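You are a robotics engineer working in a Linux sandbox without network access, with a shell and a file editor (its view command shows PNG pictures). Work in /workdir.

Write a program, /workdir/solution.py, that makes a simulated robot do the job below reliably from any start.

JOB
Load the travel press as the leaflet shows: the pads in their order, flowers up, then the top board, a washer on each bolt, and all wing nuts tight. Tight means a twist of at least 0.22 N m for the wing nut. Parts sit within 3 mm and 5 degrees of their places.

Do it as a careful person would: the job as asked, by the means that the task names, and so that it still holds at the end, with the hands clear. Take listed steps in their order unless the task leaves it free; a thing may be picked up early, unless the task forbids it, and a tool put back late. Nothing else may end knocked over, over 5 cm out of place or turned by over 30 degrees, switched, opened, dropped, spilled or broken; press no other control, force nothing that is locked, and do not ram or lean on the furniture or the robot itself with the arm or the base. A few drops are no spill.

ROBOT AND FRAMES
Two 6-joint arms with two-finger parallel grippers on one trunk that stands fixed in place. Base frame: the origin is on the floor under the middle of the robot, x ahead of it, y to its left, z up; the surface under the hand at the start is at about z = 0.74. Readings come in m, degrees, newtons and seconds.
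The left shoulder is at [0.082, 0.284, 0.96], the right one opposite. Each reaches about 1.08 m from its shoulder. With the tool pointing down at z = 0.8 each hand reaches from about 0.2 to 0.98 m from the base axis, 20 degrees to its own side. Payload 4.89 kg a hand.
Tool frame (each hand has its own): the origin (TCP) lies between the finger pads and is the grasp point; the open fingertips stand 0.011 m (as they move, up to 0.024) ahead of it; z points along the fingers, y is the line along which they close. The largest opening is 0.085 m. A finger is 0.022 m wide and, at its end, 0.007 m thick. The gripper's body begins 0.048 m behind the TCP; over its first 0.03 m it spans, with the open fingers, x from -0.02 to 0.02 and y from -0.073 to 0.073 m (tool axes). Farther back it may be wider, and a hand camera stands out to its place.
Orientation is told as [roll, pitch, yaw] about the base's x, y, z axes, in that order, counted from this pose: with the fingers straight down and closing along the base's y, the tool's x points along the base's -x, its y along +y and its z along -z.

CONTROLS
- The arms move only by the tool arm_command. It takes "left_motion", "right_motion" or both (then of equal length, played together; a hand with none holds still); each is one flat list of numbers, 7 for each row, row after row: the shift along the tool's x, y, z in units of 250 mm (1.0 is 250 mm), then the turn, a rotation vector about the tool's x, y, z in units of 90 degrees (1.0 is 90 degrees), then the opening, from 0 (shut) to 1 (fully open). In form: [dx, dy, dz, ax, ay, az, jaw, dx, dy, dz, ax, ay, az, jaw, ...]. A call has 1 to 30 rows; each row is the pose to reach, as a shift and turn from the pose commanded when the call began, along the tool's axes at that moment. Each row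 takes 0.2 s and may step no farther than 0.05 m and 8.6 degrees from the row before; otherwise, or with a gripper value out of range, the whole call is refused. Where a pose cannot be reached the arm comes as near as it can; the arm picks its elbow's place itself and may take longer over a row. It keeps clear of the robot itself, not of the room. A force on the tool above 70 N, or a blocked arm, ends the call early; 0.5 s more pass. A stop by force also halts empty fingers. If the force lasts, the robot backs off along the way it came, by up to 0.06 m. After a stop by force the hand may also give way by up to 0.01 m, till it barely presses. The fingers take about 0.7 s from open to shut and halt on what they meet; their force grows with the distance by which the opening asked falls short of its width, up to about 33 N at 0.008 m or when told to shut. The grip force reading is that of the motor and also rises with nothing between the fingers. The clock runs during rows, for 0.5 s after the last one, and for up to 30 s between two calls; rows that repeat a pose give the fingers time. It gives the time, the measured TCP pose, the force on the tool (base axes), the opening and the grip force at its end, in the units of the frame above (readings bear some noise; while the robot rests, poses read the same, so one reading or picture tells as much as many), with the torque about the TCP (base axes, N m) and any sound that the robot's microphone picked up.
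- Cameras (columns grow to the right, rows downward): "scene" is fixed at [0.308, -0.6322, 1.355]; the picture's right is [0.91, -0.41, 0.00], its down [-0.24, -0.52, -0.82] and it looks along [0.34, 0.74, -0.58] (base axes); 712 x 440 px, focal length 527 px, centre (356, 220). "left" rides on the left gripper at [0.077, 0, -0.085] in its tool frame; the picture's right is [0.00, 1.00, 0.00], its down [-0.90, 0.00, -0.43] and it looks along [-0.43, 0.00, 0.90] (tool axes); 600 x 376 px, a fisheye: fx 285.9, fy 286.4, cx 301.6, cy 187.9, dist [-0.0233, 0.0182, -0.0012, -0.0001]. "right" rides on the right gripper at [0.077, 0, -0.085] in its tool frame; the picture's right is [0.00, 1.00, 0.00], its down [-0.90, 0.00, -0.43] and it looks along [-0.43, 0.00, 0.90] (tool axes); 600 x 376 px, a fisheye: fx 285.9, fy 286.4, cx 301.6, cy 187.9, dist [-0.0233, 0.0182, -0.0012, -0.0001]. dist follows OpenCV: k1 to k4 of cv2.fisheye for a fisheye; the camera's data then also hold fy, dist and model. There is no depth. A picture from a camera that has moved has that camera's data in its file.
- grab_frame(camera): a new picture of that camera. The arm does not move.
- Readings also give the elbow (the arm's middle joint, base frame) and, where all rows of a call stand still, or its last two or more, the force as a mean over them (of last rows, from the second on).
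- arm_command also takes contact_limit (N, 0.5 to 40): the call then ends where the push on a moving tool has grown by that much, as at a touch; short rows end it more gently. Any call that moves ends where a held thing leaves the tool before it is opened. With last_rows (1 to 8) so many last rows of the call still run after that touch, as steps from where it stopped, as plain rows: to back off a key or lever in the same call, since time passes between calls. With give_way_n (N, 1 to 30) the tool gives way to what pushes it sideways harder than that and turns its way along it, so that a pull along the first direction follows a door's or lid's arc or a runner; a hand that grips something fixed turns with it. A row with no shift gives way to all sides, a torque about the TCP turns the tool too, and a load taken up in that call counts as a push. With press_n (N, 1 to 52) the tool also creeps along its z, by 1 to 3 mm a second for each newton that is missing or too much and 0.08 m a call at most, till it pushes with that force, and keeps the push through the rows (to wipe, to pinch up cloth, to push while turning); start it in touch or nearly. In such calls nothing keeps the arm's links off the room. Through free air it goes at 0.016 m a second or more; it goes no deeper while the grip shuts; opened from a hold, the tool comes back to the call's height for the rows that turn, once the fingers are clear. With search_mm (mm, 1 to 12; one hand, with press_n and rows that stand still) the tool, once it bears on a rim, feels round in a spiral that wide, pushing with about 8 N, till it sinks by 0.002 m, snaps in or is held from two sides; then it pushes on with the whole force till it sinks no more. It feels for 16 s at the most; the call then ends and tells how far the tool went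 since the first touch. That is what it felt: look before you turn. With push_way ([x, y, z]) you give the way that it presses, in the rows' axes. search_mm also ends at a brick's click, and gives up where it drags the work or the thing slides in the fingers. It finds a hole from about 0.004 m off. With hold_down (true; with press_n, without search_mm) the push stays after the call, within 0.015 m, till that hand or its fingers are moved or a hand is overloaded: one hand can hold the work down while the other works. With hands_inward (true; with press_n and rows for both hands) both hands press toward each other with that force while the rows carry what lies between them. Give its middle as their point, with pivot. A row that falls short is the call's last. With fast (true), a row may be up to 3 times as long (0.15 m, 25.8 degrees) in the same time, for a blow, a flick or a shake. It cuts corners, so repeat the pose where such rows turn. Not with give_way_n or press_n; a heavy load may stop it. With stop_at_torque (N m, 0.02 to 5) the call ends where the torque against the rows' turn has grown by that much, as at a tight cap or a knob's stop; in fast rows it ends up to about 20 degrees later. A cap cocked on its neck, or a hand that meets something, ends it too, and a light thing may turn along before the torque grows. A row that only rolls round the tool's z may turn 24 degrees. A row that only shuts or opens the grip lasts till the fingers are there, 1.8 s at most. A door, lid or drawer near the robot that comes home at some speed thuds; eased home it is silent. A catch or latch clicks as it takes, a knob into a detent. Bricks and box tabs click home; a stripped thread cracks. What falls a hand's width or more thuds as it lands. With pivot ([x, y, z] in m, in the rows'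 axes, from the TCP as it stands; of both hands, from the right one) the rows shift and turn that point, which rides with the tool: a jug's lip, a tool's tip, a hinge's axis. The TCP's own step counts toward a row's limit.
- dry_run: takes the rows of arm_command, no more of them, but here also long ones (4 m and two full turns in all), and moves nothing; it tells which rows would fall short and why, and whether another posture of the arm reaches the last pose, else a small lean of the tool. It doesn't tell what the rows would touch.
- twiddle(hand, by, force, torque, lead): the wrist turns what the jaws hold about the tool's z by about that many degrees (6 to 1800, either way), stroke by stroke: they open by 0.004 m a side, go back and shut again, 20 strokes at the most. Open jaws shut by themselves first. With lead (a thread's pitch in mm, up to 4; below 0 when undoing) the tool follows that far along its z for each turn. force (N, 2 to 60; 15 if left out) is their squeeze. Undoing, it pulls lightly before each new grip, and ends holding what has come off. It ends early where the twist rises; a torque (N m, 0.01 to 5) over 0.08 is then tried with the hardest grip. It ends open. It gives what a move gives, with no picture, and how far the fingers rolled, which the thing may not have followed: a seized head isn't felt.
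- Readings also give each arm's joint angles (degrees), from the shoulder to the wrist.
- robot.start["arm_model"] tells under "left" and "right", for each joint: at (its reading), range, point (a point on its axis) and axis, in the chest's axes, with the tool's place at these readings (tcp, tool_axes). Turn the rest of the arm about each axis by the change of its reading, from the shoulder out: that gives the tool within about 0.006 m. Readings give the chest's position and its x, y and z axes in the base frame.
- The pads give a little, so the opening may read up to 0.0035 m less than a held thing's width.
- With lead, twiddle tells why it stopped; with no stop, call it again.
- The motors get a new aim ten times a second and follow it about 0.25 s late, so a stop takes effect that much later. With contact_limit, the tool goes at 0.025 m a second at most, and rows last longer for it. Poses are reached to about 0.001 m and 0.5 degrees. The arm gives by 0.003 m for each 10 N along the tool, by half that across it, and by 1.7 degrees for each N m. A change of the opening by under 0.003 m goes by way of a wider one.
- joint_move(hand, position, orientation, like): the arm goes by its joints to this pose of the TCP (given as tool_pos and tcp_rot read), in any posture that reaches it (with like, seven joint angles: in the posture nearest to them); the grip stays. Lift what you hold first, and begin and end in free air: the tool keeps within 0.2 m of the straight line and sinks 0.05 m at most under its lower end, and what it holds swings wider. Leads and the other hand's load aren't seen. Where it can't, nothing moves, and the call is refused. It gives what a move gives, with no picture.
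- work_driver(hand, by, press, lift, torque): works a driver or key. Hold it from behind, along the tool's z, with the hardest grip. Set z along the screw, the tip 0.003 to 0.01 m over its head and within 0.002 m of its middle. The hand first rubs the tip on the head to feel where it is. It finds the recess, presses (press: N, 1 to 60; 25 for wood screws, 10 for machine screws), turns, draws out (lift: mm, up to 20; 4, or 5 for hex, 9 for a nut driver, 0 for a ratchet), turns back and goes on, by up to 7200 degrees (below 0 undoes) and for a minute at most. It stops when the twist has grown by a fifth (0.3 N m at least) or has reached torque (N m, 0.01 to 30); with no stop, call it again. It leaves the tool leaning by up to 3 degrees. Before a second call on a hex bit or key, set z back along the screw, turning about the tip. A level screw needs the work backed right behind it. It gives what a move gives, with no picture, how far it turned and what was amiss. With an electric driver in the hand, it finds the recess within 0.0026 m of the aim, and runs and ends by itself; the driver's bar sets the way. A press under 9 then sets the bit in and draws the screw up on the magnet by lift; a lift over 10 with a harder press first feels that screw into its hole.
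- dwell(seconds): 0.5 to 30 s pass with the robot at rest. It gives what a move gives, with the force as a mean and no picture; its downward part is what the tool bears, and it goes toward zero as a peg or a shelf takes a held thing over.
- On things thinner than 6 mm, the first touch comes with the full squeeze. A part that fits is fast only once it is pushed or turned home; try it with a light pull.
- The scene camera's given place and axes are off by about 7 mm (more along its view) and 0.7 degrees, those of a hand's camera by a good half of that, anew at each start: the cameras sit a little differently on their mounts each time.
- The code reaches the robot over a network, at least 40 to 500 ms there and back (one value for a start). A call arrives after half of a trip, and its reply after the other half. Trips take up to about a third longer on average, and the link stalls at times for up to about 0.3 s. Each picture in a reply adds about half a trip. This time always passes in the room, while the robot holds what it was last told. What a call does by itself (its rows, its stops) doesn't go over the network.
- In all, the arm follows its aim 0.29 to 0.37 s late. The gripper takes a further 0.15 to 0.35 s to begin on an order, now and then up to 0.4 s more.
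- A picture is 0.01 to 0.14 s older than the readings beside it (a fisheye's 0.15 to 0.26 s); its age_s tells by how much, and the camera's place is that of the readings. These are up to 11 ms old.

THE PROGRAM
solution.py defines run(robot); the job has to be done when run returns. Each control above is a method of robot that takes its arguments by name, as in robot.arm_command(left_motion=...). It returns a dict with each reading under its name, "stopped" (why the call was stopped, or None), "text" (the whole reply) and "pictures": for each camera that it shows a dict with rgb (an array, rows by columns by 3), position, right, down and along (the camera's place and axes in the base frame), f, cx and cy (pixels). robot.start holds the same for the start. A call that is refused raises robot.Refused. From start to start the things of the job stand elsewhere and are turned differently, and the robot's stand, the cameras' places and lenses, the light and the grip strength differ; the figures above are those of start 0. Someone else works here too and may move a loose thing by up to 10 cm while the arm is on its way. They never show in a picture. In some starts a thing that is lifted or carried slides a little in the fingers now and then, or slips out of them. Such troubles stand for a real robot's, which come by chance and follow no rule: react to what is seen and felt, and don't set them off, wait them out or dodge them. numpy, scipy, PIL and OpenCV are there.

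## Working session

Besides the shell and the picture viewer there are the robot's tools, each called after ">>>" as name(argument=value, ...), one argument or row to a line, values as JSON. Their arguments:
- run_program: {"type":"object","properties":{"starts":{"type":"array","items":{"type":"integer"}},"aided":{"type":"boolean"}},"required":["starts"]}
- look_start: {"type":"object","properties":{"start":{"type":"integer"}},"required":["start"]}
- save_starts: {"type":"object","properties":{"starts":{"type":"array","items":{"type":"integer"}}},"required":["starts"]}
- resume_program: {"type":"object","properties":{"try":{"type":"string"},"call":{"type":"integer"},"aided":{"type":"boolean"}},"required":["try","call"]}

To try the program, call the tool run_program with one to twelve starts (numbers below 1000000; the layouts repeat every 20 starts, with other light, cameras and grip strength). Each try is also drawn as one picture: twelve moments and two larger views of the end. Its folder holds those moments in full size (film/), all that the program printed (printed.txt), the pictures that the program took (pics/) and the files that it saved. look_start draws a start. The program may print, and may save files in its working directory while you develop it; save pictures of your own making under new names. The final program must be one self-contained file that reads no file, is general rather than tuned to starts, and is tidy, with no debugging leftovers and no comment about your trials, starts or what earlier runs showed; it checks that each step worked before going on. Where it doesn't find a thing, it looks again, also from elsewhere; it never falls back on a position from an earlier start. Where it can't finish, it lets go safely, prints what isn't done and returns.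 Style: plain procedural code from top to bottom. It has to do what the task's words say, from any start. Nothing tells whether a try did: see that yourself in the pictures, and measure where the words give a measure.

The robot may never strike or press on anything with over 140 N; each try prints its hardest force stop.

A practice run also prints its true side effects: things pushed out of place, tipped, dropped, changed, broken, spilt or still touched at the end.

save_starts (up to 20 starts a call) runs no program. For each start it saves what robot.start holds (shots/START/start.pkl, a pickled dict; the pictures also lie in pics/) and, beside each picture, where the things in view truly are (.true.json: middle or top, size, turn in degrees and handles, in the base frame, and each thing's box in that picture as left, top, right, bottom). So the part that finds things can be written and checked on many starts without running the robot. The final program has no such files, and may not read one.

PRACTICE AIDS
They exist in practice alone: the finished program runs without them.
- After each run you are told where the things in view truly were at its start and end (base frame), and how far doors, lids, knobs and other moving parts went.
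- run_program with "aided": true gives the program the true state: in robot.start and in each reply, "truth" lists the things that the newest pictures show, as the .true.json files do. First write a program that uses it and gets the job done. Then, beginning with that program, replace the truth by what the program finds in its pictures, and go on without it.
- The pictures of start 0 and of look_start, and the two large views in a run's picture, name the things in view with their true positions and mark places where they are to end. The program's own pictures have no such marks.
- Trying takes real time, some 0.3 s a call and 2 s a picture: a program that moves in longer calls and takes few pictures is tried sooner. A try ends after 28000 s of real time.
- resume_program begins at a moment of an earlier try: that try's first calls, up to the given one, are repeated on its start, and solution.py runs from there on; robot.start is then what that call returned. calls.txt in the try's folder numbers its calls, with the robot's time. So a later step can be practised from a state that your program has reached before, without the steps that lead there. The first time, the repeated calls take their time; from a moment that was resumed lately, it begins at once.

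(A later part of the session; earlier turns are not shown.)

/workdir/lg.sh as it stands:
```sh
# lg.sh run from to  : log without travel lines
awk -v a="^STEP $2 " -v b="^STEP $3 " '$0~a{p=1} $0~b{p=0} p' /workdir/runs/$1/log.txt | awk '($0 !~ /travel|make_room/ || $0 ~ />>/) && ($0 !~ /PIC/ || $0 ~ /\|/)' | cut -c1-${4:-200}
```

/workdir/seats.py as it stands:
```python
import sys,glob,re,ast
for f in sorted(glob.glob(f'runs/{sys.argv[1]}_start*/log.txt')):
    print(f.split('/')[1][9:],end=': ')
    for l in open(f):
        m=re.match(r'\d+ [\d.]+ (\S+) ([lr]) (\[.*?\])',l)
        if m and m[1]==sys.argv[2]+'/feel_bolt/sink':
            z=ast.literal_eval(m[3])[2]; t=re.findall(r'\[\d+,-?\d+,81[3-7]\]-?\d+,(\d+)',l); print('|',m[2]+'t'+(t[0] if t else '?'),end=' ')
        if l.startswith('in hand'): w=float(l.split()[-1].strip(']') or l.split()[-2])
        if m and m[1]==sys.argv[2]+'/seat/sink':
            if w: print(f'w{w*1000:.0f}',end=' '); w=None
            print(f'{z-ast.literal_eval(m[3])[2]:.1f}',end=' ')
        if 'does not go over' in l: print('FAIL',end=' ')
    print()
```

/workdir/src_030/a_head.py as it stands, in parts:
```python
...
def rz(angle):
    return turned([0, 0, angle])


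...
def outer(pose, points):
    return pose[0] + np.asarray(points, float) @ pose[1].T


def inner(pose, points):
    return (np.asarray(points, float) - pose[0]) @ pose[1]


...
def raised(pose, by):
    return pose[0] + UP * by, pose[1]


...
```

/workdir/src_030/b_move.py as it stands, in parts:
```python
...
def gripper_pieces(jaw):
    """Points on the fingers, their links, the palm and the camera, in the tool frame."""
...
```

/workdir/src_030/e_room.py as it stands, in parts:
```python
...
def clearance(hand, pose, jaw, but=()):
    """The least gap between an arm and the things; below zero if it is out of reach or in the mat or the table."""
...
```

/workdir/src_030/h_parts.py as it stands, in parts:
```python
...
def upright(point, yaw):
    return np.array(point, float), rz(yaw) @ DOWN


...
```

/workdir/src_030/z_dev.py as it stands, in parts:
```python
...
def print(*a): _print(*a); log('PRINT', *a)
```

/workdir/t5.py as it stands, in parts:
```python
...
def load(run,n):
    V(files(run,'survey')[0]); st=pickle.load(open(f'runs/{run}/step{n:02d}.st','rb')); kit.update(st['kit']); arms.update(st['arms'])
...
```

```bash
cd /workdir && python seats.py 030 start_nut; python seats.py 030 lay_washer
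```

```text
102: | rt0 w19 0.2 1.3 | rt1 w18 0.4 -0.4 -0.2 -0.5 -0.8 FAIL | lt2 w19 1.6 | rt1 w23 0.7 0.7 0.6 -0.1 0.0 FAIL | lt0 w19 1.3 | lt1 w19 1.4 
103: | rt2 w19 0.3 -0.2 0.1 -0.6 -0.9 FAIL | rt0 w19 1.6 | rt1 w19 0.8 0.9 -0.1 -0.3 1.1 FAIL | rt0 w19 1.6 | rt0 w19 1.5 | rt2 w19 1.8 
106: | rt1 w19 1.0 1.5 | rt2 w19 1.0 1.4 | rt0 w19 0.6 1.6 | lt2 w18 -0.4 1.3 
107: | rt1 w24 1.4 | rt0 w19 1.6 | rt1 w24 1.5 | rt0 w24 1.4 
108: | rt1 w19 1.6 | rt0 w24 1.8 | rt1 w19 1.5 | rt1 w18 1.3 
110: | rt0 w18 1.8 | rt2 w19 0.7 0.5 0.5 0.0 -0.8 FAIL | lt0 w19 1.6 | rt1 w23 1.7 | rt0 w19 1.5 
111: | rt0 w20 1.5 | lt1 w18 1.0 0.8 1.4 | lt2 w19 1.3 | rt1 w19 1.0 0.7 0.0 -0.7 0.3 FAIL | rt1 w19 0.3 1.3 
112: | rt1 w19 1.6 | rt1 w19 1.6 | rt1 w20 -0.3 0.9 0.8 0.0 -0.8 FAIL | rt0 w19 1.6 | rt0 w19 1.4 
113: | rt1 w19 1.6 | rt1 w20 1.4 
114: | rt1 w19 1.6 | rt1 w20 0.2 1.4 | rt2 w20 1.7 | rt0 w20 1.4 
115: | rt0 w18 0.4 -0.4 1.0 0.7 -0.9 FAIL | rt1 w19 0.7 1.5 | lt1 w19 1.5 | rt0 w24 1.7 | rt2 w19 2.2 
118: | rt0 w20 1.9 | rt1 w23 1.9 | rt1 w19 1.8 | rt1 w18 1.8 
102: | rt? w20 7.8 | rt? w20 8.3 | rt? w21 8.4 | rt? w20 7.3 FAIL FAIL 
103: | rt? w20 0.7 0.7 0.7 1.1 7.7 | rt? w20 7.9 | rt? w20 0.7 1.2 7.4 | rt? w20 0.8 1.0 8.0 FAIL FAIL 
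106: | rt? w21 8.1 | rt? w20 6.7 | rt? w20 7.8 | rt? w21 7.7 
107: | rt? w21 8.4 | rt? w20 7.7 | rt? w20 8.1 | rt? w21 7.6 
108: | rt? w20 7.8 | rt? w20 7.7 | rt? w20 8.0 | rt? w20 0.9 0.9 7.5 
110: | rt? w20 8.1 | rt? w19 7.3 | rt? w20 7.1 | rt? w20 8.2 FAIL 
111: | rt? w20 7.8 | rt? w19 7.5 | rt? w20 1.3 7.9 | rt? w20 7.1 FAIL 
112: | rt? w20 8.3 | rt? w21 7.3 | rt? w21 6.7 | rt? w20 7.3 FAIL 
113: | rt? w20 7.9 | rt? w20 0.9 8.1 | rt? w20 8.0 | rt? w20 7.7 
114: | rt? w20 8.3 | rt? w20 8.2 | rt? w20 3.4 7.1 | rt? w21 8.2 
115: | rt? w21 0.0 8.6 | rt? w20 7.9 | rt? w21 0.7 0.6 8.0 | rt? w21 6.2 FAIL 
118: | rt? w20 -0.2 -0.1 0.0 7.8 | rt? w20 0.1 -0.1 0.1 7.7 | rt? w20 8.5 | rt? w20 7.9 
```

```bash
cd /workdir && cat t5.py off.py | head -60; cat ed.py
```

```text
exec(open('off.py').read())
def load(run,n):
    V(files(run,'survey')[0]); st=pickle.load(open(f'runs/{run}/step{n:02d}.st','rb')); kit.update(st['kit']); arms.update(st['arms'])
def why(hand,row,but):
    if not reachable(hand,row): return -1,'reach'
    if clearance(hand,row[:2],row[2],but)==-1: return -1,'floor'
    names=set(b[0] for b in blocks())
    return min((round(1000*clearance(hand,row[:2],row[2],tuple(names-{n}))),n[:9]) for n in names if n not in but)
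if __name__=='__main__':
  for run in ('015_start17','015_start4'):
    load(run,2); print(run,kit['mat'],kit['press'])
    for name,hand,side,roll in (('green','right',90,1),('yellow','left',-90,-1),('pink','left',-90,-1),('blue','left',-90,-1),('white','right',90,1)):
        for slope,tilt,off in ((45,21,0),(45,27,0),(52,27,0),(58,27,0),(52,27,-.01),(52,33,0)):
            hold=dict(hand=hand,side=side,roll=roll,turn=0,slope=slope,tilt=tilt,offset=off,depth=.016,swing=0)
            p,l=picking_way(*kit['sheets'][name],hold),laying_way(hold); but=(name,name+' stand')
            if name in('green','blue') or slope==45: print(name,slope,tilt,off,*[why(hand,r,but) for r in (p[0],p[5],p[-1])],'|',*[why(hand,r,but+('press',)) for r in (l[0],l[2],l[-1])])
        del kit['sheets'][name]; kit['stack']+=.004
  for run,n,hand in (('015_start9',18,'left'),('015_start18',16,'right')):
    load(run,n); side=SIDE[hand]
    working = [upright(bolt_top((x, -side)) + UP * 0.02, yaw) for x in (1, -1) for yaw in (-90, 0, 90)]
    spot = outer(flat(kit["press"], kit["stack"]), [0, 0.055 * side, 0])
    for lean, swing, roll in itertools.product((50,40, 28), (0, 30, -30), (90, -90)):
            rot = rz(kit["press"][2] - 90 * side + swing) @ ry(-lean) @ rz(roll * side) @ DOWN
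            pose = spot + UP * 0.005 - rot[:, 2] * tip(0), rot
            print(lean,swing,roll,why(hand,(*pose,0),('press',)),round(min(hands_apart(hand,pose,o) for o in working),3),end=' ; ')
    print()
# offline harness
import glob,pickle,time,sys
src=''.join(open(f).read() for f in sorted(glob.glob('/workdir/src/[a-y]_*.py')))
exec(compile(src,'sol','exec'))
np.set_printoptions(precision=2,suppress=True,linewidth=200)
kit['level']=.749
for h in SIDE: arms[h]=dict(lens=np.zeros(6),doubt=np.zeros(3),jaw=OPEN)
def files(run,tag): return sorted(glob.glob(f'/workdir/runs/{run}/s*_{tag}.pkl'))
def V(f):
    d=pickle.load(open(f,'rb')); rig.update(d['r'])
    if 'kit' in d: kit.update(d['kit']); arms.update(d['arms'])
    else:
        for h in SIDE: arms[h]['pose']=measured(h)
    v=make_view(d['pic'],d['cam'] if d['cam']!='scene' else None); v['truth']=d['truth']; v['file']=f; v['tool']=measured(d['cam']) if d['cam']!='scene' else None; return v
def TP(v,name): return [np.array([*t['centre'][:2],t['yaw']+90]) for t in v['truth'] if name in t['name']]
def mm(e,per=90): return np.array([e[0]*1000,e[1]*1000,wrap(e[2],per)])
def draw(v,outlines,centre=None,half=100,out=400,image=None):
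    P=[project(v,o[0]) for o in outlines]
    c=P[0].mean(0) if centre is None else project(v,centre); s=out/2/half
    im=cv2.warpAffine(np.clip(v['image'] if image is None else image,0,255).astype(np.uint8),np.array([[s,0,out/2-s*c[0]],[0,s,out/2-s*c[1]]]),(out,out),flags=cv2.INTER_CUBIC)
    if im.ndim==2: im=cv2.cvtColor(im,cv2.COLOR_GRAY2RGB)
    for p,col in zip(P,[(255,0,0),(0,255,255),(255,255,0),(255,0,255)]*9):
        for q in p: cv2.circle(im,tuple(np.round((q-c)*s+out/2).astype(int).tolist()),1,col,-1)
    return im
def sheet(ims,cols,name='v/a.png',labels=None):
    ims=[np.ascontiguousarray(i) for i in ims]
    for i,l in zip(ims,labels or []): cv2.putText(i,str(l),(2,11),0,.38,(255,255,0),1)
    while len(ims)%cols: ims.append(ims[0]*0)
    cv2.imwrite(name,np.vstack([np.hstack(ims[i:i+cols]) for i in range(0,len(ims),cols)])[...,::-1])
import glob
def sub(old,new,count=1):
    hits=[f for f in sorted(glob.glob('/workdir/src/*.py')) if old in open(f).read()]
    assert len(hits)==1,(hits,old[:80])
    s=open(hits[0]).read(); assert count==0 or s.count(old)==count,(s.count(old),old[:80]); open(hits[0],'w').write(s.replace(old,new))
def put(name,new):
    "replace a top-level function"
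    import re
    hits=[f for f in sorted(glob.glob('/workdir/src/[a-y]*.py')) if re.search(rf'^def {name}\(',open(f).read(),re.M)]
    assert len(hits)==1,(hits,name)
    s=open(hits[0]).read(); i=re.search(rf'^def {name}\(',s,re.M).start()
    m=re.search(r'^\S',s[i+1:][s[i+1:].index('\n'):],re.M); j=len(s) if not m else i+1+s[i+1:].index('\n')+m.start()
    open(hits[0],'w').write(s[:i]+(new.strip('\n')+'\n\n\n' if new.strip() else '')+s[j:])
```

```bash
cd /workdir && for r in 102 103 110; do echo == $r; grep -B22 "does not go over" runs/030_start$r/log.txt | grep "feel_bolt/sink\|in hand\|seat/sink\|PRINT\|= feel" | cut -c1-200; done
```

```text
== 102
467 738.8 start_nut/feel_bolt/sink r [502.0,126.7,833.3] [0.1,-0.3,-179.6] [-0.1,-0.4,0.8] T -0.03 o 38.8 35.2 >> TOUCH | wing[502,127,815]91,1
in hand 0.41 [ 0.0003  0.     -0.    ] -0.0002 0 [-0.0003 -0.      0.0185]
   = feel_bolt [0.5015, 0.1337, 0.8333]  0.3s
471 743.2 start_nut/seat/sink r [501.9,133.7,832.9] [0.1,-0.3,-179.6] [-2.3,-0.7,0.1] T 0.02 o 38.8 35.5 >> TOUCH | green[550,77,766]-95,0 yello[550,77,770]-95,0 blue[551,74,778]-97,0 white[550,74,782
473 745.9 start_nut/seat/sink r [501.8,132.9,833.7] [0.1,-0.2,-179.6] [0.1,-0.5,0.2] T -0.01 o 38.8 35.1 >> TOUCH | green[551,76,766]-94,0 yello[550,76,770]-94,0 pink[550,76,774]-95,0 blue[551,73,778]
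475 748.5 start_nut/seat/sink r [502.0,132.9,833.5] [0.1,-0.3,-179.6] [-0.2,0.0,-0.1] T 0.01 o 38.8 35.8 >> TOUCH 
477 751.2 start_nut/seat/sink r [502.4,135.0,833.8] [0.1,-0.2,-179.6] [0.0,0.8,0.6] T -0.02 o 38.8 35.7 >> TOUCH | wing[502,135,815]91,6
479 753.9 start_nut/seat/sink r [499.7,133.3,834.1] [0.1,-0.3,-179.6] [-0.4,-0.2,0.8] T 0.05 o 38.8 35.8 >> TOUCH | wing[499,133,815]91,4
PRINT start_nut (-1, 1) - it does not go over the bolt
630 1041.2 start_nut/feel_bolt/sink r [592.7,10.1,837.9] [0.3,-0.2,167.9] [0.7,-0.1,0.0] T -0.01 o 38.7 35.3 >> TOUCH | wing[592,10,815]-102,1
in hand 0.37 [0.0001 0.0006 0.    ] -0.0003 6 [-0.0004 -0.      0.0233]
   = feel_bolt [0.5943, 0.0151, 0.838]  0.2s
635 1046.3 start_nut/seat/sink r [594.0,15.2,837.2] [0.3,-0.3,167.9] [0.1,0.4,0.4] T -0.01 o 38.7 35.6 >> TOUCH | yello[547,77,770]-97,0 blue[546,75,778]-99,0 washe[486,28,795]-88,0 washe[500,136,795]
637 1049.5 start_nut/seat/sink r [594.1,15.1,837.2] [0.3,-0.3,167.9] [0.0,0.4,-0.5] T -0.06 o 38.7 36.0 >> TOUCH | wing[594,15,814]-102,3
639 1052.6 start_nut/seat/sink r [593.4,14.8,837.3] [0.3,-0.3,167.9] [0.0,0.8,0.4] T -0.02 o 38.7 35.8 >> TOUCH | top[546,76,800]-98,0 washe[486,29,795]-89,0 washe[593,15,795]-96,0 wing[593,15,814]-10
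641 1055.5 start_nut/seat/sink r [594.9,16.0,838.0] [0.3,-0.2,168.0] [-0.3,-0.4,0.6] T 0.04 o 38.7 35.7 >> TOUCH | wing[595,16,815]-102,4
643 1058.3 start_nut/seat/sink r [593.2,14.5,837.9] [0.3,-0.3,167.9] [0.5,0.2,0.4] T 0.05 o 38.7 35.8 >> TOUCH | washe[593,15,795]-82,0 wing[593,15,815]-102,5 base[547,75,777]-98,0
PRINT start_nut (1, -1) - it does not go over the bolt
== 103
428 769.0 start_nut/feel_bolt/sink r [655.9,68.2,833.2] [-0.1,0.4,169.6] [0.0,0.2,1.1] T 0.01 o 38.8 43.6 >> TOUCH | wing[656,68,815]80,2
in hand 0.45 [-0.0002  0.0003 -0.    ] -0.0005 0 [-0.0002  0.      0.0187]
   = feel_bolt [0.6568, 0.074, 0.8332]  0.2s
432 774.7 start_nut/seat/sink r [657.2,74.5,832.9] [-0.2,0.4,169.6] [0.4,0.7,1.2] T 0.0 o 38.8 43.1 >> TOUCH | green[603,23,766]-90,0 yello[603,23,770]-89,0 pink[603,22,774]-89,0 blue[602,20,778]-90,0
434 778.2 start_nut/seat/sink r [657.3,74.4,833.4] [-0.1,0.4,169.6] [-0.3,0.7,0.3] T -0.01 o 38.8 43.4 >> TOUCH | wing[656,75,815]80,5
436 781.6 start_nut/seat/sink r [657.2,72.9,833.1] [-0.2,0.4,169.6] [0.6,0.1,0.1] T 0.01 o 38.8 43.6 >> TOUCH | green[602,20,766]-90,0 yello[602,20,770]-90,0 pink[603,19,774]-89,0 blue[602,18,778]-90,
438 784.6 start_nut/seat/sink r [657.6,75.3,833.8] [-0.1,0.4,169.6] [0.6,0.3,0.4] T 0.04 o 38.8 43.9 >> TOUCH | wing[657,76,815]80,5
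440 787.8 start_nut/seat/sink r [656.0,74.0,834.1] [-0.1,0.4,169.6] [-0.4,-0.3,0.9] T -0.01 o 38.8 43.8 >> TOUCH | wing[655,74,815]80,5
PRINT start_nut (1, 1) - it does not go over the bolt
559 1057.0 start_nut/feel_bolt/sink r [549.8,67.1,834.0] [0.2,0.1,174.4] [0.1,0.8,-0.1] T 0.06 o 38.9 43.0 >> TOUCH | wing[549,67,815]84,1
in hand 0.44 [-0.0009  0.0001 -0.    ] -0.0002 0 [-0.     -0.      0.0192]
   = feel_bolt [0.5501, 0.0738, 0.834]  0.3s
563 1062.7 start_nut/seat/sink r [550.2,74.1,833.2] [0.2,0.1,174.4] [0.4,-0.3,0.1] T 0.01 o 38.9 44.3 >> TOUCH | green[603,21,766]-91,0 yello[603,21,770]-91,0 pink[603,20,774]-90,0 washe[550,74,795]-9
565 1066.1 start_nut/seat/sink r [550.3,74.6,833.1] [0.2,0.1,174.4] [0.2,0.4,0.3] T -0.03 o 38.9 43.4 >> TOUCH 
567 1069.7 start_nut/seat/sink r [550.4,72.5,834.1] [0.2,0.1,174.4] [-0.1,0.7,0.6] T -0.02 o 38.9 43.9 >> TOUCH | green[603,19,766]-90,0 yello[603,19,770]-90,0 pink[603,18,774]-89,0 blue[602,17,778]-9
569 1072.8 start_nut/seat/sink r [550.8,74.1,834.3] [0.1,0.0,174.4] [-0.6,-0.7,0.2] T 0.0 o 38.9 43.6 >> TOUCH | green[602,21,766]-92,0 yello[602,21,770]-92,0 pink[603,20,774]-91,0 blue[602,19,778]-92
571 1076.3 start_nut/seat/sink r [549.1,73.7,832.9] [0.0,0.0,174.4] [0.4,0.3,0.4] T 0.03 o 38.9 43.6 >> TOUCH | green[601,21,766]-91,0 yello[601,21,770]-91,0 pink[602,20,774]-90,0 blue[601,19,778]-91,
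PRINT start_nut (-1, 1) - it does not go over the bolt
== 110
471 823.9 start_nut/feel_bolt/sink r [599.2,120.2,833.8] [-0.2,0.2,175.1] [0.6,0.2,1.7] T 0.02 o 39.0 42.8 >> TOUCH | wing[599,120,815]-95,2
in hand 0.42 [-0.     -0.0003  0.    ] -0.0004 0 [-0.0004  0.      0.0192]
   = feel_bolt [0.5997, 0.1263, 0.8338]  0.3s
475 829.3 start_nut/seat/sink r [599.8,126.3,833.1] [-0.2,0.2,175.1] [0.2,0.6,0.4] T -0.01 o 39.0 42.6 >> TOUCH | green[652,73,766]-91,0 top[653,71,800]-91,0 washe[599,127,795]-92,0 washe[707,124,795]
477 832.5 start_nut/seat/sink r [599.4,126.3,833.3] [-0.2,0.2,175.1] [0.7,-0.5,0.6] T 0.03 o 39.0 42.9 >> TOUCH 
479 835.6 start_nut/seat/sink r [599.6,125.8,833.3] [-0.2,0.2,175.1] [-0.7,0.5,-0.7] T 0.0 o 39.0 42.9 >> TOUCH | washe[598,19,795]-92,0 washe[707,124,795]-91,0 wing[707,124,808]1,0 wing[599,126,814]-
481 838.8 start_nut/seat/sink r [600.3,126.7,833.8] [-0.2,0.2,175.1] [0.2,-0.9,-0.1] T 0.01 o 39.0 42.9 >> TOUCH | green[652,74,766]-92,0 yello[652,74,770]-92,0 pink[652,73,774]-92,0 blue[652,71,778]-
483 841.7 start_nut/seat/sink r [598.2,126.6,834.6] [-0.2,0.2,175.1] [0.0,-0.8,1.0] T -0.01 o 39.0 42.7 >> TOUCH | wing[598,127,815]-95,6
PRINT start_nut (-1, 1) - it does not go over the bolt
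```

```bash
cd /workdir && grep -B9 "lost the nut" runs/030_start102/log.txt | cut -c1-250; echo; for r in 106 112; do grep -B4 -A1 "missed the part" runs/030_start$r/log.txt | cut -c1-220; echo; done; grep -B4 -A1 "PRINT lay_top" runs/030_start114/log.txt runs/030_start115/log.txt runs/030_start111/log.txt -h | cut -c1-260;  grep -B6 -A1 "met something" runs/030_start115/log.txt -h | cut -c1-260
```

```text
868 1495.4 tighten_nuts/tighten_nut/feels_tight/turn_nut l [606.8,120.1,821.5] [0.5,-0.1,-77.9] [1.5,-0.6,-0.2] T 0.15 o 14.4 35.7  | green[543,77,766]-101,0 pink[543,77,774]-101,0 white[543,76,782]-102,0 top[544,76,800]-101,1 washe[501,139,795]-113,
869 1496.3 tighten_nuts/tighten_nut/feels_tight/turn_nut l [606.6,119.8,821.6] [0.4,0.2,-79.5] [3.1,-0.6,0.3] T 0.37 o 14.4 35.9  | pink[543,76,775]-101,1 washe[501,138,796]-111,0 washe[587,14,796]-77,0 wing[587,13,808]123,0 wing[500,139,808]129,0 wi
870 1497.2 tighten_nuts/tighten_nut/feels_tight/turn_nut l [606.6,119.7,821.6] [0.4,0.2,-81.5] [-1.4,0.3,4.7] T 0.12 o 15.0 35.1  | green[542,76,766]-101,0 pink[543,76,774]-101,0 blue[543,75,778]-102,0 washe[481,32,796]-90,0 washe[501,138,795]-107,1 
871 1498.2 tighten_nuts/tighten_nut/feels_tight/turn_nut l [606.6,119.9,821.7] [0.4,0.2,-83.6] [1.6,-0.9,0.5] T 0.11 o 14.5 35.8  | washe[482,33,796]-89,1 washe[501,138,796]-103,1 wing[607,120,806]-59,0
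872 1499.1 tighten_nuts/tighten_nut/feels_tight/turn_nut l [606.7,120.5,821.6] [0.5,0.0,-85.3] [2.1,-1.9,-0.1] T 0.32 o 14.5 35.7  | top[544,77,800]-101,1 washe[482,33,796]-88,1 washe[501,139,795]-97,1 wing[607,120,806]-61,0 base[544,77,777]-100,0
873 1500.0 tighten_nuts/tighten_nut/feels_tight/turn_nut l [607.2,119.8,821.7] [0.5,0.0,-87.0] [3.7,0.2,-0.4] T 0.12 o 14.5 36.0  | yello[543,76,770]-101,0 blue[544,75,778]-102,1 white[544,76,782]-102,1 washe[502,139,796]-97,0 washe[587,14,796]-75,1 
874 1501.0 tighten_nuts/tighten_nut/feels_tight/turn_nut l [607.0,119.9,821.6] [0.4,0.0,-88.9] [1.8,0.7,0.2] T -0.13 o 14.5 35.7  | washe[501,139,795]-100,1 washe[587,14,796]-73,0 wing[607,120,806]-64,0
875 1506.0 tighten_nuts/tighten_nut/take_anew l [606.4,120.7,821.2] [-0.6,-0.3,90.7] [-0.4,0.3,-0.2] T -0.02 o 38.6 36.2  | yello[543,77,770]-100,0 pink[543,77,774]-100,0 blue[544,76,778]-102,0 white[544,77,782]-101,0 top[544,77,800]-100,0 washe[482,
876 1507.3 tighten_nuts/tighten_nut/take_anew/release l [606.9,119.9,821.5] [-0.6,-0.2,90.7] [0.0,-0.1,0.3] T -0.03 o 48.6 0.0  | green[543,78,766]-101,0 top[544,77,800]-100,1 washe[501,139,796]-107,1 washe[588,15,795]-77,0 washe[607,121,795]-100,0 w
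PRINT tighten_nuts - the fingers lost the nut's wings

470 974.2 start_nut/take_nut/pick_up/come_down/sink r [405.8,-315.8,778.8] [-0.2,0.1,1.8] [0.2,-0.3,0.9] T 0.02 o 49.4 0.1  
471 975.6 start_nut/take_nut/pick_up/come_down/centre r [404.6,-316.0,777.9] [-0.2,0.1,1.8] [0.7,0.8,-0.1] T -0.01 o 49.4 0.1  
472 977.8 start_nut/take_nut/pick_up/grasp r [404.6,-316.0,777.9] [-0.2,0.1,1.8] [-1.0,-0.5,-0.5] T 0.01 o 0.0 31.4  
473 979.5 start_nut/take_nut/pick_up/grasp/release r [404.6,-316.0,777.9] [-0.2,0.1,1.8] [-0.3,0.2,0.3] T 0.0 o 9.7 0.0  
PRINT start_nut (-1, 1) - the fingers missed the part
474 981.9 let_go r [404.5,-314.8,885.2] [-0.2,0.1,1.8] [0.2,-0.2,0.4] T 0.01 o 9.7 0.1  

414 625.8 start_nut/take_nut/stand_nut/put_aside/pick_up/come_down/sink r [534.7,-328.5,763.3] [-0.1,-14.5,86.5] [0.3,0.7,0.5] T 0.01 o 49.2 0.0  
415 627.7 start_nut/take_nut/stand_nut/put_aside/pick_up/grasp r [534.5,-329.0,765.8] [0.0,-14.3,86.4] [0.6,0.2,0.0] T 0.04 o 0.1 35.6 >> stopped in row 1 (right hand): the held thing left the tool; the commanded pose is
416 628.7 start_nut/take_nut/stand_nut/put_aside/pick_up/grasp r [534.6,-329.3,765.7] [-0.3,-15.0,86.4] [-2.9,0.0,12.1] T 0.02 o 0.1 35.4  
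417 630.5 start_nut/take_nut/stand_nut/put_aside/pick_up/grasp/release r [534.7,-329.4,766.2] [-0.2,-15.0,86.4] [0.3,0.2,1.0] T -0.02 o 9.8 0.1  
PRINT start_nut (1, 1) - the fingers missed the part
418 632.6 let_go r [536.6,-329.5,884.4] [-0.2,-15.0,86.4] [-0.7,-0.1,-0.1] T 0.0 o 9.8 0.0  

236 DRY lay_top/fit_top/first_allowed/allowed right hand would fall short: row 11, 12, 13 (row 11: the arm would meet the other arm; short by 0.018 m and 0.0 degrees; no clear posture reaches the last pose from here; it does with the tool turned by [0.0, -30.0
237 404.2 lay_top/fit_top/first_allowed/allowed/make_room/steer l [458.9,521.2,996.9] [-0.1,-0.1,-0.2] [-0.5,-0.5,0.1] T 0.02 o 85.2 0.1  
239 408.2 lay_top/fit_top/pick_up/come_down/travel/steer r [619.7,-54.2,810.1] [0.0,0.4,89.8] [-0.2,0.4,0.4] T -0.02 o 40.3 0.1  | top[601,-97,765]-89,0
240 409.9 lay_top/fit_top/pick_up/come_down/sink r [620.6,-54.8,803.4] [0.1,0.5,89.8] [0.3,-0.2,0.7] T 0.0 o 40.3 0.7 >> TOUCH 
PRINT lay_top - the fingers met something on the way down
241 411.8 let_go r [620.0,-54.4,883.0] [0.0,0.4,89.8] [-0.7,0.4,-0.4] T -0.01 o 40.3 0.0  
--
237 353.9 lay_top/fit_top/pick_up/come_down/travel/steer r [569.9,-55.8,809.2] [0.1,0.2,90.2] [0.3,0.0,-0.3] T 0.0 o 39.9 0.1  | top[549,-97,765]-89,0
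238 356.0 lay_top/fit_top/pick_up/come_down/sink r [569.5,-55.5,786.5] [0.1,0.2,90.1] [-0.4,-1.3,-0.4] T -0.02 o 39.9 0.1  | top[549,-99,765]-89,0
239 357.5 lay_top/fit_top/pick_up/grasp r [569.6,-55.5,786.5] [0.1,0.2,90.1] [0.1,0.2,0.5] T 0.02 o 0.0 16.9  
240 358.7 lay_top/fit_top/pick_up/grasp/release r [569.6,-55.5,786.5] [0.1,0.2,90.1] [0.0,0.4,-0.1] T -0.01 o 10.2 0.1  
PRINT lay_top - the fingers missed the part
241 360.4 let_go r [571.0,-53.7,882.8] [0.1,0.1,90.1] [0.3,0.2,1.3] T -0.02 o 10.2 0.1  
--
239 423.4 lay_top/fit_top/pick_up/come_down/sink r [719.1,-154.0,785.3] [0.2,0.0,89.7] [1.1,-0.3,-0.2] T 0.01 o 40.0 0.0  
240 424.5 lay_top/fit_top/pick_up/come_down/centre r [719.9,-155.1,786.4] [0.2,0.0,89.7] [0.4,-0.6,0.6] T 0.0 o 40.0 0.1  
241 426.4 lay_top/fit_top/pick_up/grasp r [719.9,-155.1,786.4] [0.2,-0.1,89.7] [0.0,-0.2,-0.6] T 0.0 o 16.1 24.1  
242 428.1 lay_top/fit_top/pick_up r [720.5,-154.2,816.4] [0.2,-0.1,89.7] [0.5,-0.7,0.2] T 0.03 o 0.0 18.3  | top[719,-154,765]-90,0
PRINT lay_top - the part slipped out of the fingers
243 429.1 let_go r [720.5,-154.3,815.8] [0.2,0.0,89.7] [-0.4,-0.1,-0.6] T 0.03 o 0.0 18.1 >> stopped in row 1 (right hand): the held thing left the tool; the commanded pose is now the measured one 
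733 PIC s104_right_look_round.pkl 
   = see_nut [0.5327, [[0.6762, -0.0096, 0.7493], [-2.2, 1.3, 154.6]]]  14.5s
aside right [[0.6762, -0.0096, 0.774], [180.0, 0.0, 64.6]] [[0.523, -0.0192, 0.783], [180.0, 0.0, 64.6]]
736 1187.1 start_nut/take_nut/stand_nut/put_aside/pick_up/come_down/travel/steer r [675.6,-8.5,797.4] [-0.3,0.0,-115.2] [1.0,0.5,-0.7] T 0.02 o 29.7 0.0  
737 1188.0 start_nut/take_nut/stand_nut/put_aside/pick_up/come_down/centre r [675.8,-9.8,797.4] [-0.3,0.0,-115.2] [0.5,-0.3,-0.5] T 0.0 o 29.7 0.0  
738 1189.2 start_nut/take_nut/stand_nut/put_aside/pick_up/come_down/sink r [676.1,-9.7,794.3] [-0.3,0.0,-115.2] [0.3,-0.5,0.9] T -0.01 o 29.7 0.0 >> TOUCH 
PRINT start_nut (-1, -1) - the fingers met something on the way down
739 1190.9 let_go r [677.1,-10.1,883.7] [-0.2,0.1,-115.2] [0.2,0.4,-0.2] T -0.02 o 29.7 0.1  
```

```bash
cd /workdir && cat > t19.py <<'E'
exec(open('t5.py').read().split("if __name__")[0])
load('030_start113',14)
pose=upright([.5532,.0582,.7922],-45.5)
pts=outer(pose,np.concatenate(gripper_pieces(.049)))
c=np.array([.617,.085,.808]); loc=inner((c,rz(1)),pts)
print('gap to wings along x', (np.abs(loc)-[.0195,.002,.01]).max(axis=1).min(), 'along y',(np.abs(loc)-[.002,.0195,.01]).max(axis=1).min())
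print('clearance in model', clearance('left',raised(pose,-.015),.049))
E
python t19.py
```

```text
gap to wings along x -0.000585000000000049 along y 0.005664999999999929
clearance in model 0.0021649999999999725
```

```bash
cd /workdir && sh lg.sh 030_start102 16 17 400 | sed -E 's/(green|yello|pink|blue|white|washe|top)\[[-0-9,]+\]-?[0-9]+,[0-9]+ ?//g; s/tighten_nuts\/tighten_nut\///' | cut -c1-190 | head -110
```

```text
STEP 16 tighten_nuts () call 830
831 1425.1 let_go l [597.8,68.6,882.0] [-0.1,14.7,-8.5] [0.3,-0.4,0.0] T -0.01 o 85.2 0.0  
   = see_press True [0.5448, 0.0742, -8.2226] 0.5s
840 1441.9 brace_press/sink r [435.9,28.0,769.9] [47.6,-0.1,-53.3] [-0.8,0.3,0.8] T -0.01 o 0.0 28.7  
nut on 0.633202075958252 [-0.0005  0.0005  0.    ]
846 1450.9 come_down/centre l [605.9,120.3,844.7] [-0.1,0.6,-20.8] [-0.6,0.9,-0.3] T 0.03 o 32.0 0.0  
847 1453.0 come_down/sink l [605.9,120.8,820.7] [-0.1,0.6,-20.8] [-0.5,0.0,0.6] T 0.01 o 32.0 0.0  
848 1453.9 come_down/centre l [605.9,120.5,821.9] [-0.1,0.6,-20.8] [-0.4,-0.1,-0.1] T -0.01 o 32.0 0.0  
849 1455.3 grasp l [606.0,120.6,822.0] [0.0,0.6,-20.8] [0.2,0.3,0.4] T 0.01 o 14.5 36.0  
850 1457.1 square_press r [443.3,25.8,769.8] [47.5,-0.1,-53.3] [0.4,-0.4,0.7] T 0.01 o 0.0 28.7  
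851 1459.0 turn_nut l [605.8,121.4,822.2] [-0.4,0.2,-86.6] [2.9,0.9,0.2] T 0.04 o 14.5 35.9  | wing[606,121,808]116,0
852 1463.5 take_anew l [605.2,120.7,822.8] [0.5,0.0,93.6] [0.5,1.1,0.5] T 0.03 o 14.5 35.9  | wing[590,14,808]125,0 wing[498,135,808]132,0 wing[483,29,808]119,0 wing[605,121,807]116,0 base[5
853 1467.3 turn_nut l [605.2,120.5,822.0] [-0.5,0.1,-86.4] [-1.1,-0.2,-0.7] T 0.04 o 14.5 35.8  | wing[498,136,808]132,0 wing[605,121,807]-64,0
854 1472.0 take_anew l [605.4,121.3,822.1] [0.9,-0.1,93.2] [1.7,0.2,0.5] T -0.01 o 14.5 36.0  | wing[483,28,808]119,0
855 1475.8 turn_nut l [605.3,120.4,821.5] [-0.5,0.1,-86.5] [-1.9,0.4,-0.6] T 0.01 o 14.5 36.1  | wing[605,121,806]116,0
856 1480.5 take_anew l [605.5,120.6,821.9] [0.9,0.1,93.2] [-2.2,0.6,0.3] T -0.03 o 14.5 35.9  | 
857 1483.5 turn_nut l [605.5,120.8,821.6] [0.2,0.6,3.2] [-0.4,1.1,-0.6] T -0.04 o 14.5 35.4 >> stopped in row 9 (left hand): the torque grew by the amount asked; the commanded pose is now th
858 1484.5 feels_tight/turn_nut l [605.7,120.6,821.5] [0.2,0.5,1.9] [-0.6,0.5,0.4] T 0.13 o 14.5 35.9  | wing[590,14,808]124,0 wing[483,30,808]118,0 wing[606,121,806]26,0 base[545,75,777
859 1485.5 feels_tight/turn_nut l [605.8,120.6,821.5] [0.2,0.5,0.0] [0.6,-1.2,0.0] T 0.05 o 14.5 36.0  | wing[606,121,806]24,0 base[544,76,777]-99,0
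860 1486.8 turn_nut l [605.6,120.5,821.5] [0.3,0.4,-20.1] [-1.0,-0.4,0.3] T 0.03 o 14.5 36.0 >> stopped in row 4 (left hand): the torque grew by the amount asked; the commanded pose is now t
861 1487.7 feels_tight/turn_nut l [605.8,120.4,821.5] [0.5,0.3,-21.4] [1.1,-1.7,-0.8] T 0.07 o 14.5 35.8  | wing[499,137,808]130,0 wing[482,31,808]118,0 wing[606,121,806]3,0
862 1488.9 turn_nut l [605.7,120.1,821.4] [0.4,0.2,-31.1] [1.1,0.8,-0.6] T 0.05 o 14.5 36.0 >> stopped in row 2 (left hand): the torque grew by the amount asked; the commanded pose is now th
863 1489.8 feels_tight/turn_nut l [605.8,120.2,821.4] [0.4,0.2,-32.6] [0.6,1.5,1.0] T 0.16 o 14.5 35.8  | wing[499,138,808]130,0 wing[606,120,806]-8,0
864 1490.8 feels_tight/turn_nut l [605.9,120.3,821.2] [0.5,0.1,-34.6] [-1.6,-0.6,3.3] T 0.09 o 14.5 35.3  | wing[606,120,806]-11,0
865 1491.8 turn_nut l [606.1,120.6,821.2] [0.3,-0.1,-43.3] [1.8,0.5,-0.5] T 0.16 o 14.5 36.0 >> stopped in row 3 (left hand): the torque grew by the amount asked; the commanded pose is now t
866 1492.8 feels_tight/turn_nut l [605.8,120.3,821.1] [0.3,-0.4,-44.0] [2.1,-0.4,0.1] T 0.04 o 14.5 35.6  | wing[588,14,807]123,0 wing[500,138,808]130,0 wing[481,32,808]117,0 wing[606,
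867 1494.4 turn_nut l [606.4,120.0,821.2] [0.6,0.0,-76.9] [0.2,-0.6,-0.3] T 0.11 o 14.4 35.7 >> stopped in row 4 (left hand): the torque grew by the amount asked; the commanded pose is now t
868 1495.4 feels_tight/turn_nut l [606.8,120.1,821.5] [0.5,-0.1,-77.9] [1.5,-0.6,-0.2] T 0.15 o 14.4 35.7  | wing[588,14,808]123,0 wing[501,139,808]129,0 wing[481,33,808]117,0
869 1496.3 feels_tight/turn_nut l [606.6,119.8,821.6] [0.4,0.2,-79.5] [3.1,-0.6,0.3] T 0.37 o 14.4 35.9  | wing[587,13,808]123,0 wing[500,139,808]129,0 wing[607,120,806]-55,0
870 1497.2 feels_tight/turn_nut l [606.6,119.7,821.6] [0.4,0.2,-81.5] [-1.4,0.3,4.7] T 0.12 o 15.0 35.1  | wing[607,119,806]-57,0
871 1498.2 feels_tight/turn_nut l [606.6,119.9,821.7] [0.4,0.2,-83.6] [1.6,-0.9,0.5] T 0.11 o 14.5 35.8  | wing[607,120,806]-59,0
872 1499.1 feels_tight/turn_nut l [606.7,120.5,821.6] [0.5,0.0,-85.3] [2.1,-1.9,-0.1] T 0.32 o 14.5 35.7  | wing[607,120,806]-61,0 base[544,77,777]-100,0
873 1500.0 feels_tight/turn_nut l [607.2,119.8,821.7] [0.5,0.0,-87.0] [3.7,0.2,-0.4] T 0.12 o 14.5 36.0  | wing[588,13,807]123,0 wing[607,120,806]-63,0
874 1501.0 feels_tight/turn_nut l [607.0,119.9,821.6] [0.4,0.0,-88.9] [1.8,0.7,0.2] T -0.13 o 14.5 35.7  | wing[607,120,806]-64,0
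875 1506.0 take_anew l [606.4,120.7,821.2] [-0.6,-0.3,90.7] [-0.4,0.3,-0.2] T -0.02 o 38.6 36.2  | wing[482,33,808]117,0 wing[607,121,806]-4,0
876 1507.3 take_anew/release l [606.9,119.9,821.5] [-0.6,-0.2,90.7] [0.0,-0.1,0.3] T -0.03 o 48.6 0.0  | wing[501,140,808]129,0 wing[607,121,806]10,0
PRINT tighten_nuts - the fingers lost the nut's wings
877 1508.9 let_go l [605.8,119.0,883.2] [-0.6,-0.2,90.8] [-0.2,0.6,0.2] T -0.04 o 48.6 0.1  | wing[607,121,806]46,0
878 1510.2 let_go r [433.7,27.4,770.1] [47.6,-0.1,-53.3] [-0.4,0.2,0.0] T 0.0 o 0.0 29.0  | wing[607,121,806]64,0
879 1512.2 let_go r [432.9,28.6,882.7] [47.6,-0.1,-53.3] [-0.5,0.5,1.0] T -0.04 o 0.0 28.4  | wing[607,121,806]67,0
   = see_press True [0.5441, 0.0769, -10.0383] 0.3s
890 1535.2 brace_press/centre r [433.5,33.8,839.8] [47.6,-0.1,-55.2] [0.1,0.7,-0.1] T 0.01 o 0.0 26.0  
891 1538.9 brace_press/sink r [434.1,34.0,771.3] [47.6,-0.1,-55.2] [-0.8,0.8,-0.1] T -0.02 o 0.0 25.8  
nut on 0.6087648272514343 [ 0.     -0.0005  0.    ]
897 1550.8 come_down/sink l [606.8,121.9,822.1] [0.0,-0.1,44.9] [-1.2,-0.2,0.0] T -0.02 o 31.7 0.0  
898 1551.8 come_down/centre l [607.1,120.6,822.0] [0.0,-0.1,44.9] [0.6,0.1,-0.3] T 0.03 o 31.7 0.1  
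899 1553.4 grasp l [607.0,120.8,822.0] [0.0,-0.2,44.9] [-0.1,1.0,0.9] T -0.02 o 14.5 35.6  | 
900 1555.3 square_press r [442.7,32.8,770.7] [47.6,-0.1,-55.2] [-2.2,-0.4,-0.7] T 0.01 o 0.0 25.8  | 
901 1557.4 turn_nut l [608.0,120.5,822.1] [0.0,-0.1,6.0] [0.6,2.0,1.0] T 0.11 o 14.5 35.5 >> stopped in row 4 (left hand): the torque grew by the amount asked; the commanded pose is now the 
902 1558.3 feels_tight/turn_nut l [608.2,120.1,822.1] [0.0,-0.2,5.0] [1.3,-0.1,0.0] T -0.03 o 14.5 35.9  | wing[502,139,808]129,0
903 1559.5 turn_nut l [608.7,120.2,822.1] [0.1,-0.3,-9.7] [-1.9,1.1,2.6] T 0.03 o 14.5 35.6 >> stopped in row 3 (left hand): the torque grew by the amount asked; the commanded pose is now th
904 1560.5 feels_tight/turn_nut l [608.4,119.8,822.0] [0.1,-0.4,-10.7] [1.6,1.0,-0.5] T 0.07 o 14.5 36.2  | wing[588,14,808]122,0 wing[608,120,806]14,0
905 1561.5 turn_nut l [608.5,119.8,821.9] [0.1,-0.4,-15.8] [-2.3,0.7,3.4] T 0.14 o 14.5 35.9 >> stopped in row 2 (left hand): the torque grew by the amount asked; the commanded pose is now t
906 1562.4 feels_tight/turn_nut l [608.7,119.7,821.9] [0.1,-0.5,-16.9] [-0.6,0.5,0.1] T -0.05 o 14.5 35.6  | wing[609,119,806]7,0
907 1564.0 turn_nut l [608.7,120.1,821.8] [0.3,-0.4,-56.9] [1.5,-1.6,0.3] T 0.05 o 14.5 35.7 >> stopped in row 5 (left hand): the torque grew by the amount asked; the commanded pose is now t
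908 1565.0 feels_tight/turn_nut l [609.2,120.0,821.9] [0.3,-0.5,-57.7] [2.1,0.0,-0.6] T 0.19 o 14.5 35.8  | wing[503,141,808]128,0 base[546,77,777]-101,0
909 1565.9 feels_tight/turn_nut l [609.3,119.8,821.7] [0.3,-0.5,-59.7] [-0.3,0.5,-0.2] T 0.05 o 14.5 34.9  | wing[609,120,806]-35,0 base[546,78,777]-101,0
910 1567.0 turn_nut l [609.5,119.5,821.7] [0.4,-0.6,-65.3] [0.4,-0.8,-0.1] T 0.08 o 14.5 35.7 >> stopped in row 3 (left hand): the torque grew by the amount asked; the commanded pose is now 
911 1567.9 feels_tight/turn_nut l [609.9,119.4,821.8] [0.4,-0.7,-66.2] [-3.8,2.5,13.5] T 0.24 o 14.5 35.7  | wing[587,14,808]121,0 wing[505,142,808]127,0 wing[482,36,808]115,0 wing[610,1
912 1568.8 feels_tight/turn_nut l [610.1,119.6,821.9] [0.4,-0.8,-68.0] [0.7,1.2,0.0] T 0.34 o 14.5 35.7  | wing[482,37,808]115,0 wing[610,120,806]-44,0
913 1569.8 feels_tight/turn_nut l [609.7,119.6,821.9] [0.4,-0.8,-69.6] [-1.4,1.8,6.5] T 0.16 o 14.5 35.8  | wing[504,142,808]127,0 wing[610,120,806]-45,0
914 1570.7 feels_tight/turn_nut l [609.8,119.6,822.0] [0.4,-0.8,-71.5] [1.7,-1.3,1.2] T 0.26 o 14.6 36.5  | wing[610,119,806]-46,0
915 1571.6 feels_tight/turn_nut l [609.7,119.8,822.1] [0.4,-0.7,-73.3] [1.5,-0.7,-0.2] T 0.15 o 14.1 35.9  | wing[504,142,808]128,0 wing[610,120,806]-49,0
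916 1572.6 feels_tight/turn_nut l [609.9,119.9,822.0] [0.4,-0.7,-75.2] [1.9,1.0,0.5] T 0.21 o 14.1 35.9  | wing[610,120,806]-51,0
917 1573.5 feels_tight/turn_nut l [610.1,120.2,821.7] [0.3,-0.7,-77.1] [0.3,0.2,-0.4] T 0.03 o 14.1 36.0  | wing[505,143,808]127,0 wing[610,120,806]-53,0
918 1574.5 turn_nut l [610.3,120.1,821.6] [0.5,-0.7,-80.0] [2.2,0.7,-0.8] T 0.0 o 14.1 35.6 >> stopped in row 1 (left hand): the torque grew by the amount asked; the commanded pose is now th
919 1575.4 feels_tight/turn_nut l [610.7,120.1,821.7] [0.6,-0.8,-81.7] [-0.7,1.6,6.1] T 0.09 o 14.1 35.7  | wing[588,15,808]121,0 wing[482,38,808]115,0 wing[611,120,806]-58,0 base[547,79,777
920 1580.6 take_anew l [610.7,120.3,822.0] [-0.2,1.1,98.1] [0.6,0.3,0.2] T -0.07 o 14.1 35.7  | wing[505,143,808]128,0 wing[483,37,808]116,0 wing[611,121,806]75,0
921 1583.4 turn_nut l [610.3,120.3,821.6] [-0.9,-0.1,34.3] [-1.1,0.4,0.0] T -0.02 o 14.1 35.9 >> stopped in row 8 (left hand): the torque grew by the amount asked; the commanded pose is now 
922 1584.4 feels_tight/turn_nut l [610.6,120.2,821.6] [-0.8,-0.2,33.8] [0.1,0.6,-0.8] T 0.09 o 14.8 35.8  | wing[506,144,808]127,0 wing[611,120,806]14,0
923 1586.8 turn_nut l [610.2,120.3,821.2] [0.1,-0.9,-32.4] [0.5,1.1,-0.3] T 0.03 o 14.6 36.2 >> stopped in row 8 (left hand): the torque grew by the amount asked; the commanded pose is now t
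924 1587.8 feels_tight/turn_nut l [610.6,120.2,821.2] [0.2,-0.9,-32.5] [2.0,-0.7,0.0] T 0.05 o 14.6 35.6  | wing[587,14,808]120,0 wing[507,144,808]126,0 wing[482
925 1589.6 turn_nut l [611.2,120.0,821.2] [0.8,-0.7,-78.4] [0.0,-0.3,1.6] T 0.12 o 14.6 35.3 >> stopped in row 5 (left hand): the torque grew by the amount asked; the commanded pose is now t
926 1590.5 feels_tight/turn_nut l [611.2,121.0,821.3] [0.8,-0.8,-79.8] [0.7,0.0,-0.2] T -0.02 o 14.9 36.7  | wing[586,15,808]119,0 wing[507
927 1591.5 turn_nut l [611.7,120.9,821.5] [0.9,-0.8,-85.9] [1.0,0.9,2.9] T 0.16 o 14.6 35.6  | wing[587,15,808]119,0 wing[482,40,808]114,0 wing[612,120,806]-61,0 base[547,80,777]-104,0
928 1596.0 take_anew l [612.0,120.5,821.7] [-0.7,0.7,94.1] [2.7,-0.8,0.1] T 0.22 o 14.8 35.8  | wing[587,16,808]119,0 wing[507,146,808]126,0 wing[482,41,808]114,0 wing[612,121,806]-61,0 
929 1597.0 turn_nut l [611.7,119.8,821.6] [-1.0,0.7,90.3] [-0.2,0.0,0.0] T -0.22 o 14.8 35.8 >> stopped in row 2 (left hand): the torque grew by the amount asked; the commanded pose is now t
930 1597.9 feels_tight/turn_nut l [611.8,119.8,821.6] [-1.0,0.7,90.1] [0.3,0.7,-0.4] T 0.09 o 14.4 36.0  | 
931 1599.0 turn_nut l [612.2,119.7,821.7] [-1.2,0.6,79.8] [0.6,0.6,0.1] T -0.16 o 14.4 35.7 >> stopped in row 3 (left hand): the torque grew by the amount asked; the commanded pose is now th
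932 1599.9 feels_tight/turn_nut l [612.2,119.5,821.4] [-1.1,0.6,79.1] [1.2,0.1,0.8] T 0.28 o 14.4 36.0  | wing[613,120,806]-77,0
933 1600.9 feels_tight/turn_nut l [612.5,119.2,821.4] [-1.3,0.5,77.7] [-0.4,-0.4,1.6] T 0.43 o 15.0 35.6  | wing[585,15,808]118,0 wing[508,147,808]125,0 wing[613,
934 1601.8 feels_tight/turn_nut l [612.9,119.2,821.9] [-1.1,0.6,75.5] [1.2,-0.9,0.2] T 0.29 o 15.0 35.6  | wing[509,147,808]125,0 wing[613,119,806]-80,0
turned (1, 1) 329.0918672118163
935 1603.5 release l [613.0,119.2,821.8] [-1.2,0.6,75.4] [0.0,0.2,-0.8] T -0.02 o 34.4 0.1  | wing[586,15,808]118,0 wing[613,119,806]-76,0
936 1604.9 tighten_nuts/tighten_nut l [612.6,119.6,851.4] [-1.2,0.6,75.4] [-0.3,0.8,-0.5] T -0.02 o 34.4 0.0  
nut on 0.5361729860305786 [0.0095 0.0065 0.    ]
942 1617.6 come_down/centre l [508.7,145.4,845.1] [-0.2,0.3,103.2] [-0.5,-0.5,0.0] T 0.04 o 32.3 0.0  | 
943 1618.5 come_down/centre l [509.3,146.6,845.9] [-0.2,0.3,103.2] [-0.2,-0.8,0.3] T 0.01 o 32.3 0.1  
944 1620.7 come_down/sink l [509.2,146.5,821.2] [-0.2,0.3,103.2] [-0.9,0.3,-0.9] T -0.03 o 32.3 0.0  
945 1622.2 grasp l [509.0,146.5,821.2] [-0.1,0.3,103.2] [-0.8,-0.3,-0.4] T -0.01 o 14.4 35.7  
946 1623.8 square_press r [446.4,32.6,771.0] [47.5,-0.1,-55.1] [-3.4,-0.6,-0.2] T -0.03 o 0.0 25.8  | wing[592,19,808]121,0 wing[487,41,808
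947 1627.7 turn_nut l [509.4,146.3,821.1] [0.0,0.0,-85.9] [0.5,0.8,0.2] T 0.04 o 14.4 35.9  | wing[594,18,808]121,0 wing[509,146,807]-64,0 
948 1632.2 take_anew l [508.8,146.0,822.2] [-0.1,0.0,94.1] [0.3,-0.5,0.0] T 0.01 o 14.4 36.2  | wing[594,19,808]122,0 wing[509,146,807]-63,0 wing[615,125,806]69,0 base[551,82,777]-101,0
949 1636.0 turn_nut l [509.2,146.1,821.7] [-0.1,0.1,-85.9] [-0.2,-0.3,0.4] T 0.05 o 14.4 35.7  | wing[509,146,806]117,0 wing[615,125,806]71,0 base[551,83,777]-101,0
950 1640.5 take_anew l [509.6,146.4,821.7] [0.1,0.0,94.1] [0.7,-0.1,0.1] T 0.02 o 14.4 36.1  | wing[594,19,808]121,0 wing[510,146,806]116,0 wing[616,125,806]71,0 base[552,83,777]-102,0
951 1643.4 turn_nut l [509.3,146.2,821.3] [0.1,-0.2,-17.0] [0.3,-1.4,-0.3] T -0.19 o 14.4 35.7 >> stopped in row 10 (left hand): the torque grew by the amount asked; the commanded pose is no
952 1644.3 feels_tight/turn_nut l [509.3,146.2,821.3] [0.1,-0.2,-17.8] [0.9,-1.0,-0.1] T 0.14 o 14.4 35.7  
953 1645.2 feels_tight/turn_nut l [509.4,146.1,821.3] [0.2,-0.1,-19.6] [-1.5,3.5,1.0] T 0.17 o 14.4 36.2  | wing[510,146,806]4,0
954 1646.2 feels_tight/turn_nut l [509.5,146.1,821.3] [0.2,-0.1,-21.4] [0.2,-0.3,2.6] T 0.18 o 14.4 35.3  | wing[510,146,806]2,0 base[552,82,777]-102,0
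955 1647.1 feels_tight/turn_nut l [509.5,146.1,821.3] [0.2,-0.1,-23.2] [0.0,-0.1,1.6] T 0.19 o 14.4 35.8  | wing[510,146,806]1,0
956 1648.1 feels_tight/turn_nut l [509.5,146.1,821.3] [0.2,-0.1,-24.9] [-0.2,0.5,0.2] T 0.16 o 14.4 35.5  | wing[510,146,806]-1,0
957 1649.0 feels_tight/turn_nut l [509.5,146.1,821.3] [0.2,-0.1,-26.7] [-0.2,0.0,3.1] T 0.17 o 14.4 35.2  | wing[510,146,806]-3,0
958 1649.9 feels_tight/turn_nut l [509.5,146.1,821.3] [0.2,-0.1,-28.4] [0.4,-0.1,-0.1] T 0.21 o 14.4 36.8  | wing[510,146,806]-4,0
959 1650.9 feels_tight/turn_nut l [509.6,146.1,821.3] [0.2,-0.1,-30.3] [-1.4,4.0,0.2] T 0.26 o 14.4 35.7  | wing[510,146,806]-6,0 wing[616,124,806]71,0
960 1651.8 feels_tight/turn_nut l [509.7,146.1,821.3] [0.2,-0.1,-32.1] [0.9,0.0,0.7] T 0.23 o 14.4 35.6  | wing[510,146,806]-8,0
961 1652.8 feels_tight/turn_nut l [509.7,146.1,821.3] [0.2,-0.1,-33.8] [0.5,0.5,0.0] T 0.27 o 14.4 35.8  | wing[510,146,806]-10,0
962 1653.7 feels_tight/turn_nut l [509.9,145.9,821.2] [0.2,-0.1,-35.6] [-0.4,-0.8,0.1] T 0.24 o 14.4 35.8  | wing[510,146,806]-11,0
963 1654.6 feels_tight/turn_nut l [509.9,145.9,821.2] [0.2,-0.1,-37.4] [0.8,-0.5,-0.4] T 0.28 o 14.4 36.9  | wing[510,146,806]-13,0
964 1655.5 feels_tight/turn_nut l [509.9,145.9,821.2] [0.2,-0.1,-39.2] [2.0,-0.1,-0.1] T 0.28 o 14.4 36.1  | wing[510,146,806]-15,0 wing[488,41,808]116,0
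965 1656.5 feels_tight/turn_nut l [509.9,146.0,821.1] [0.1,-0.1,-41.2] [-0.7,0.3,0.1] T 0.24 o 14.7 35.7  | wing[510,146,806]-16,0
```

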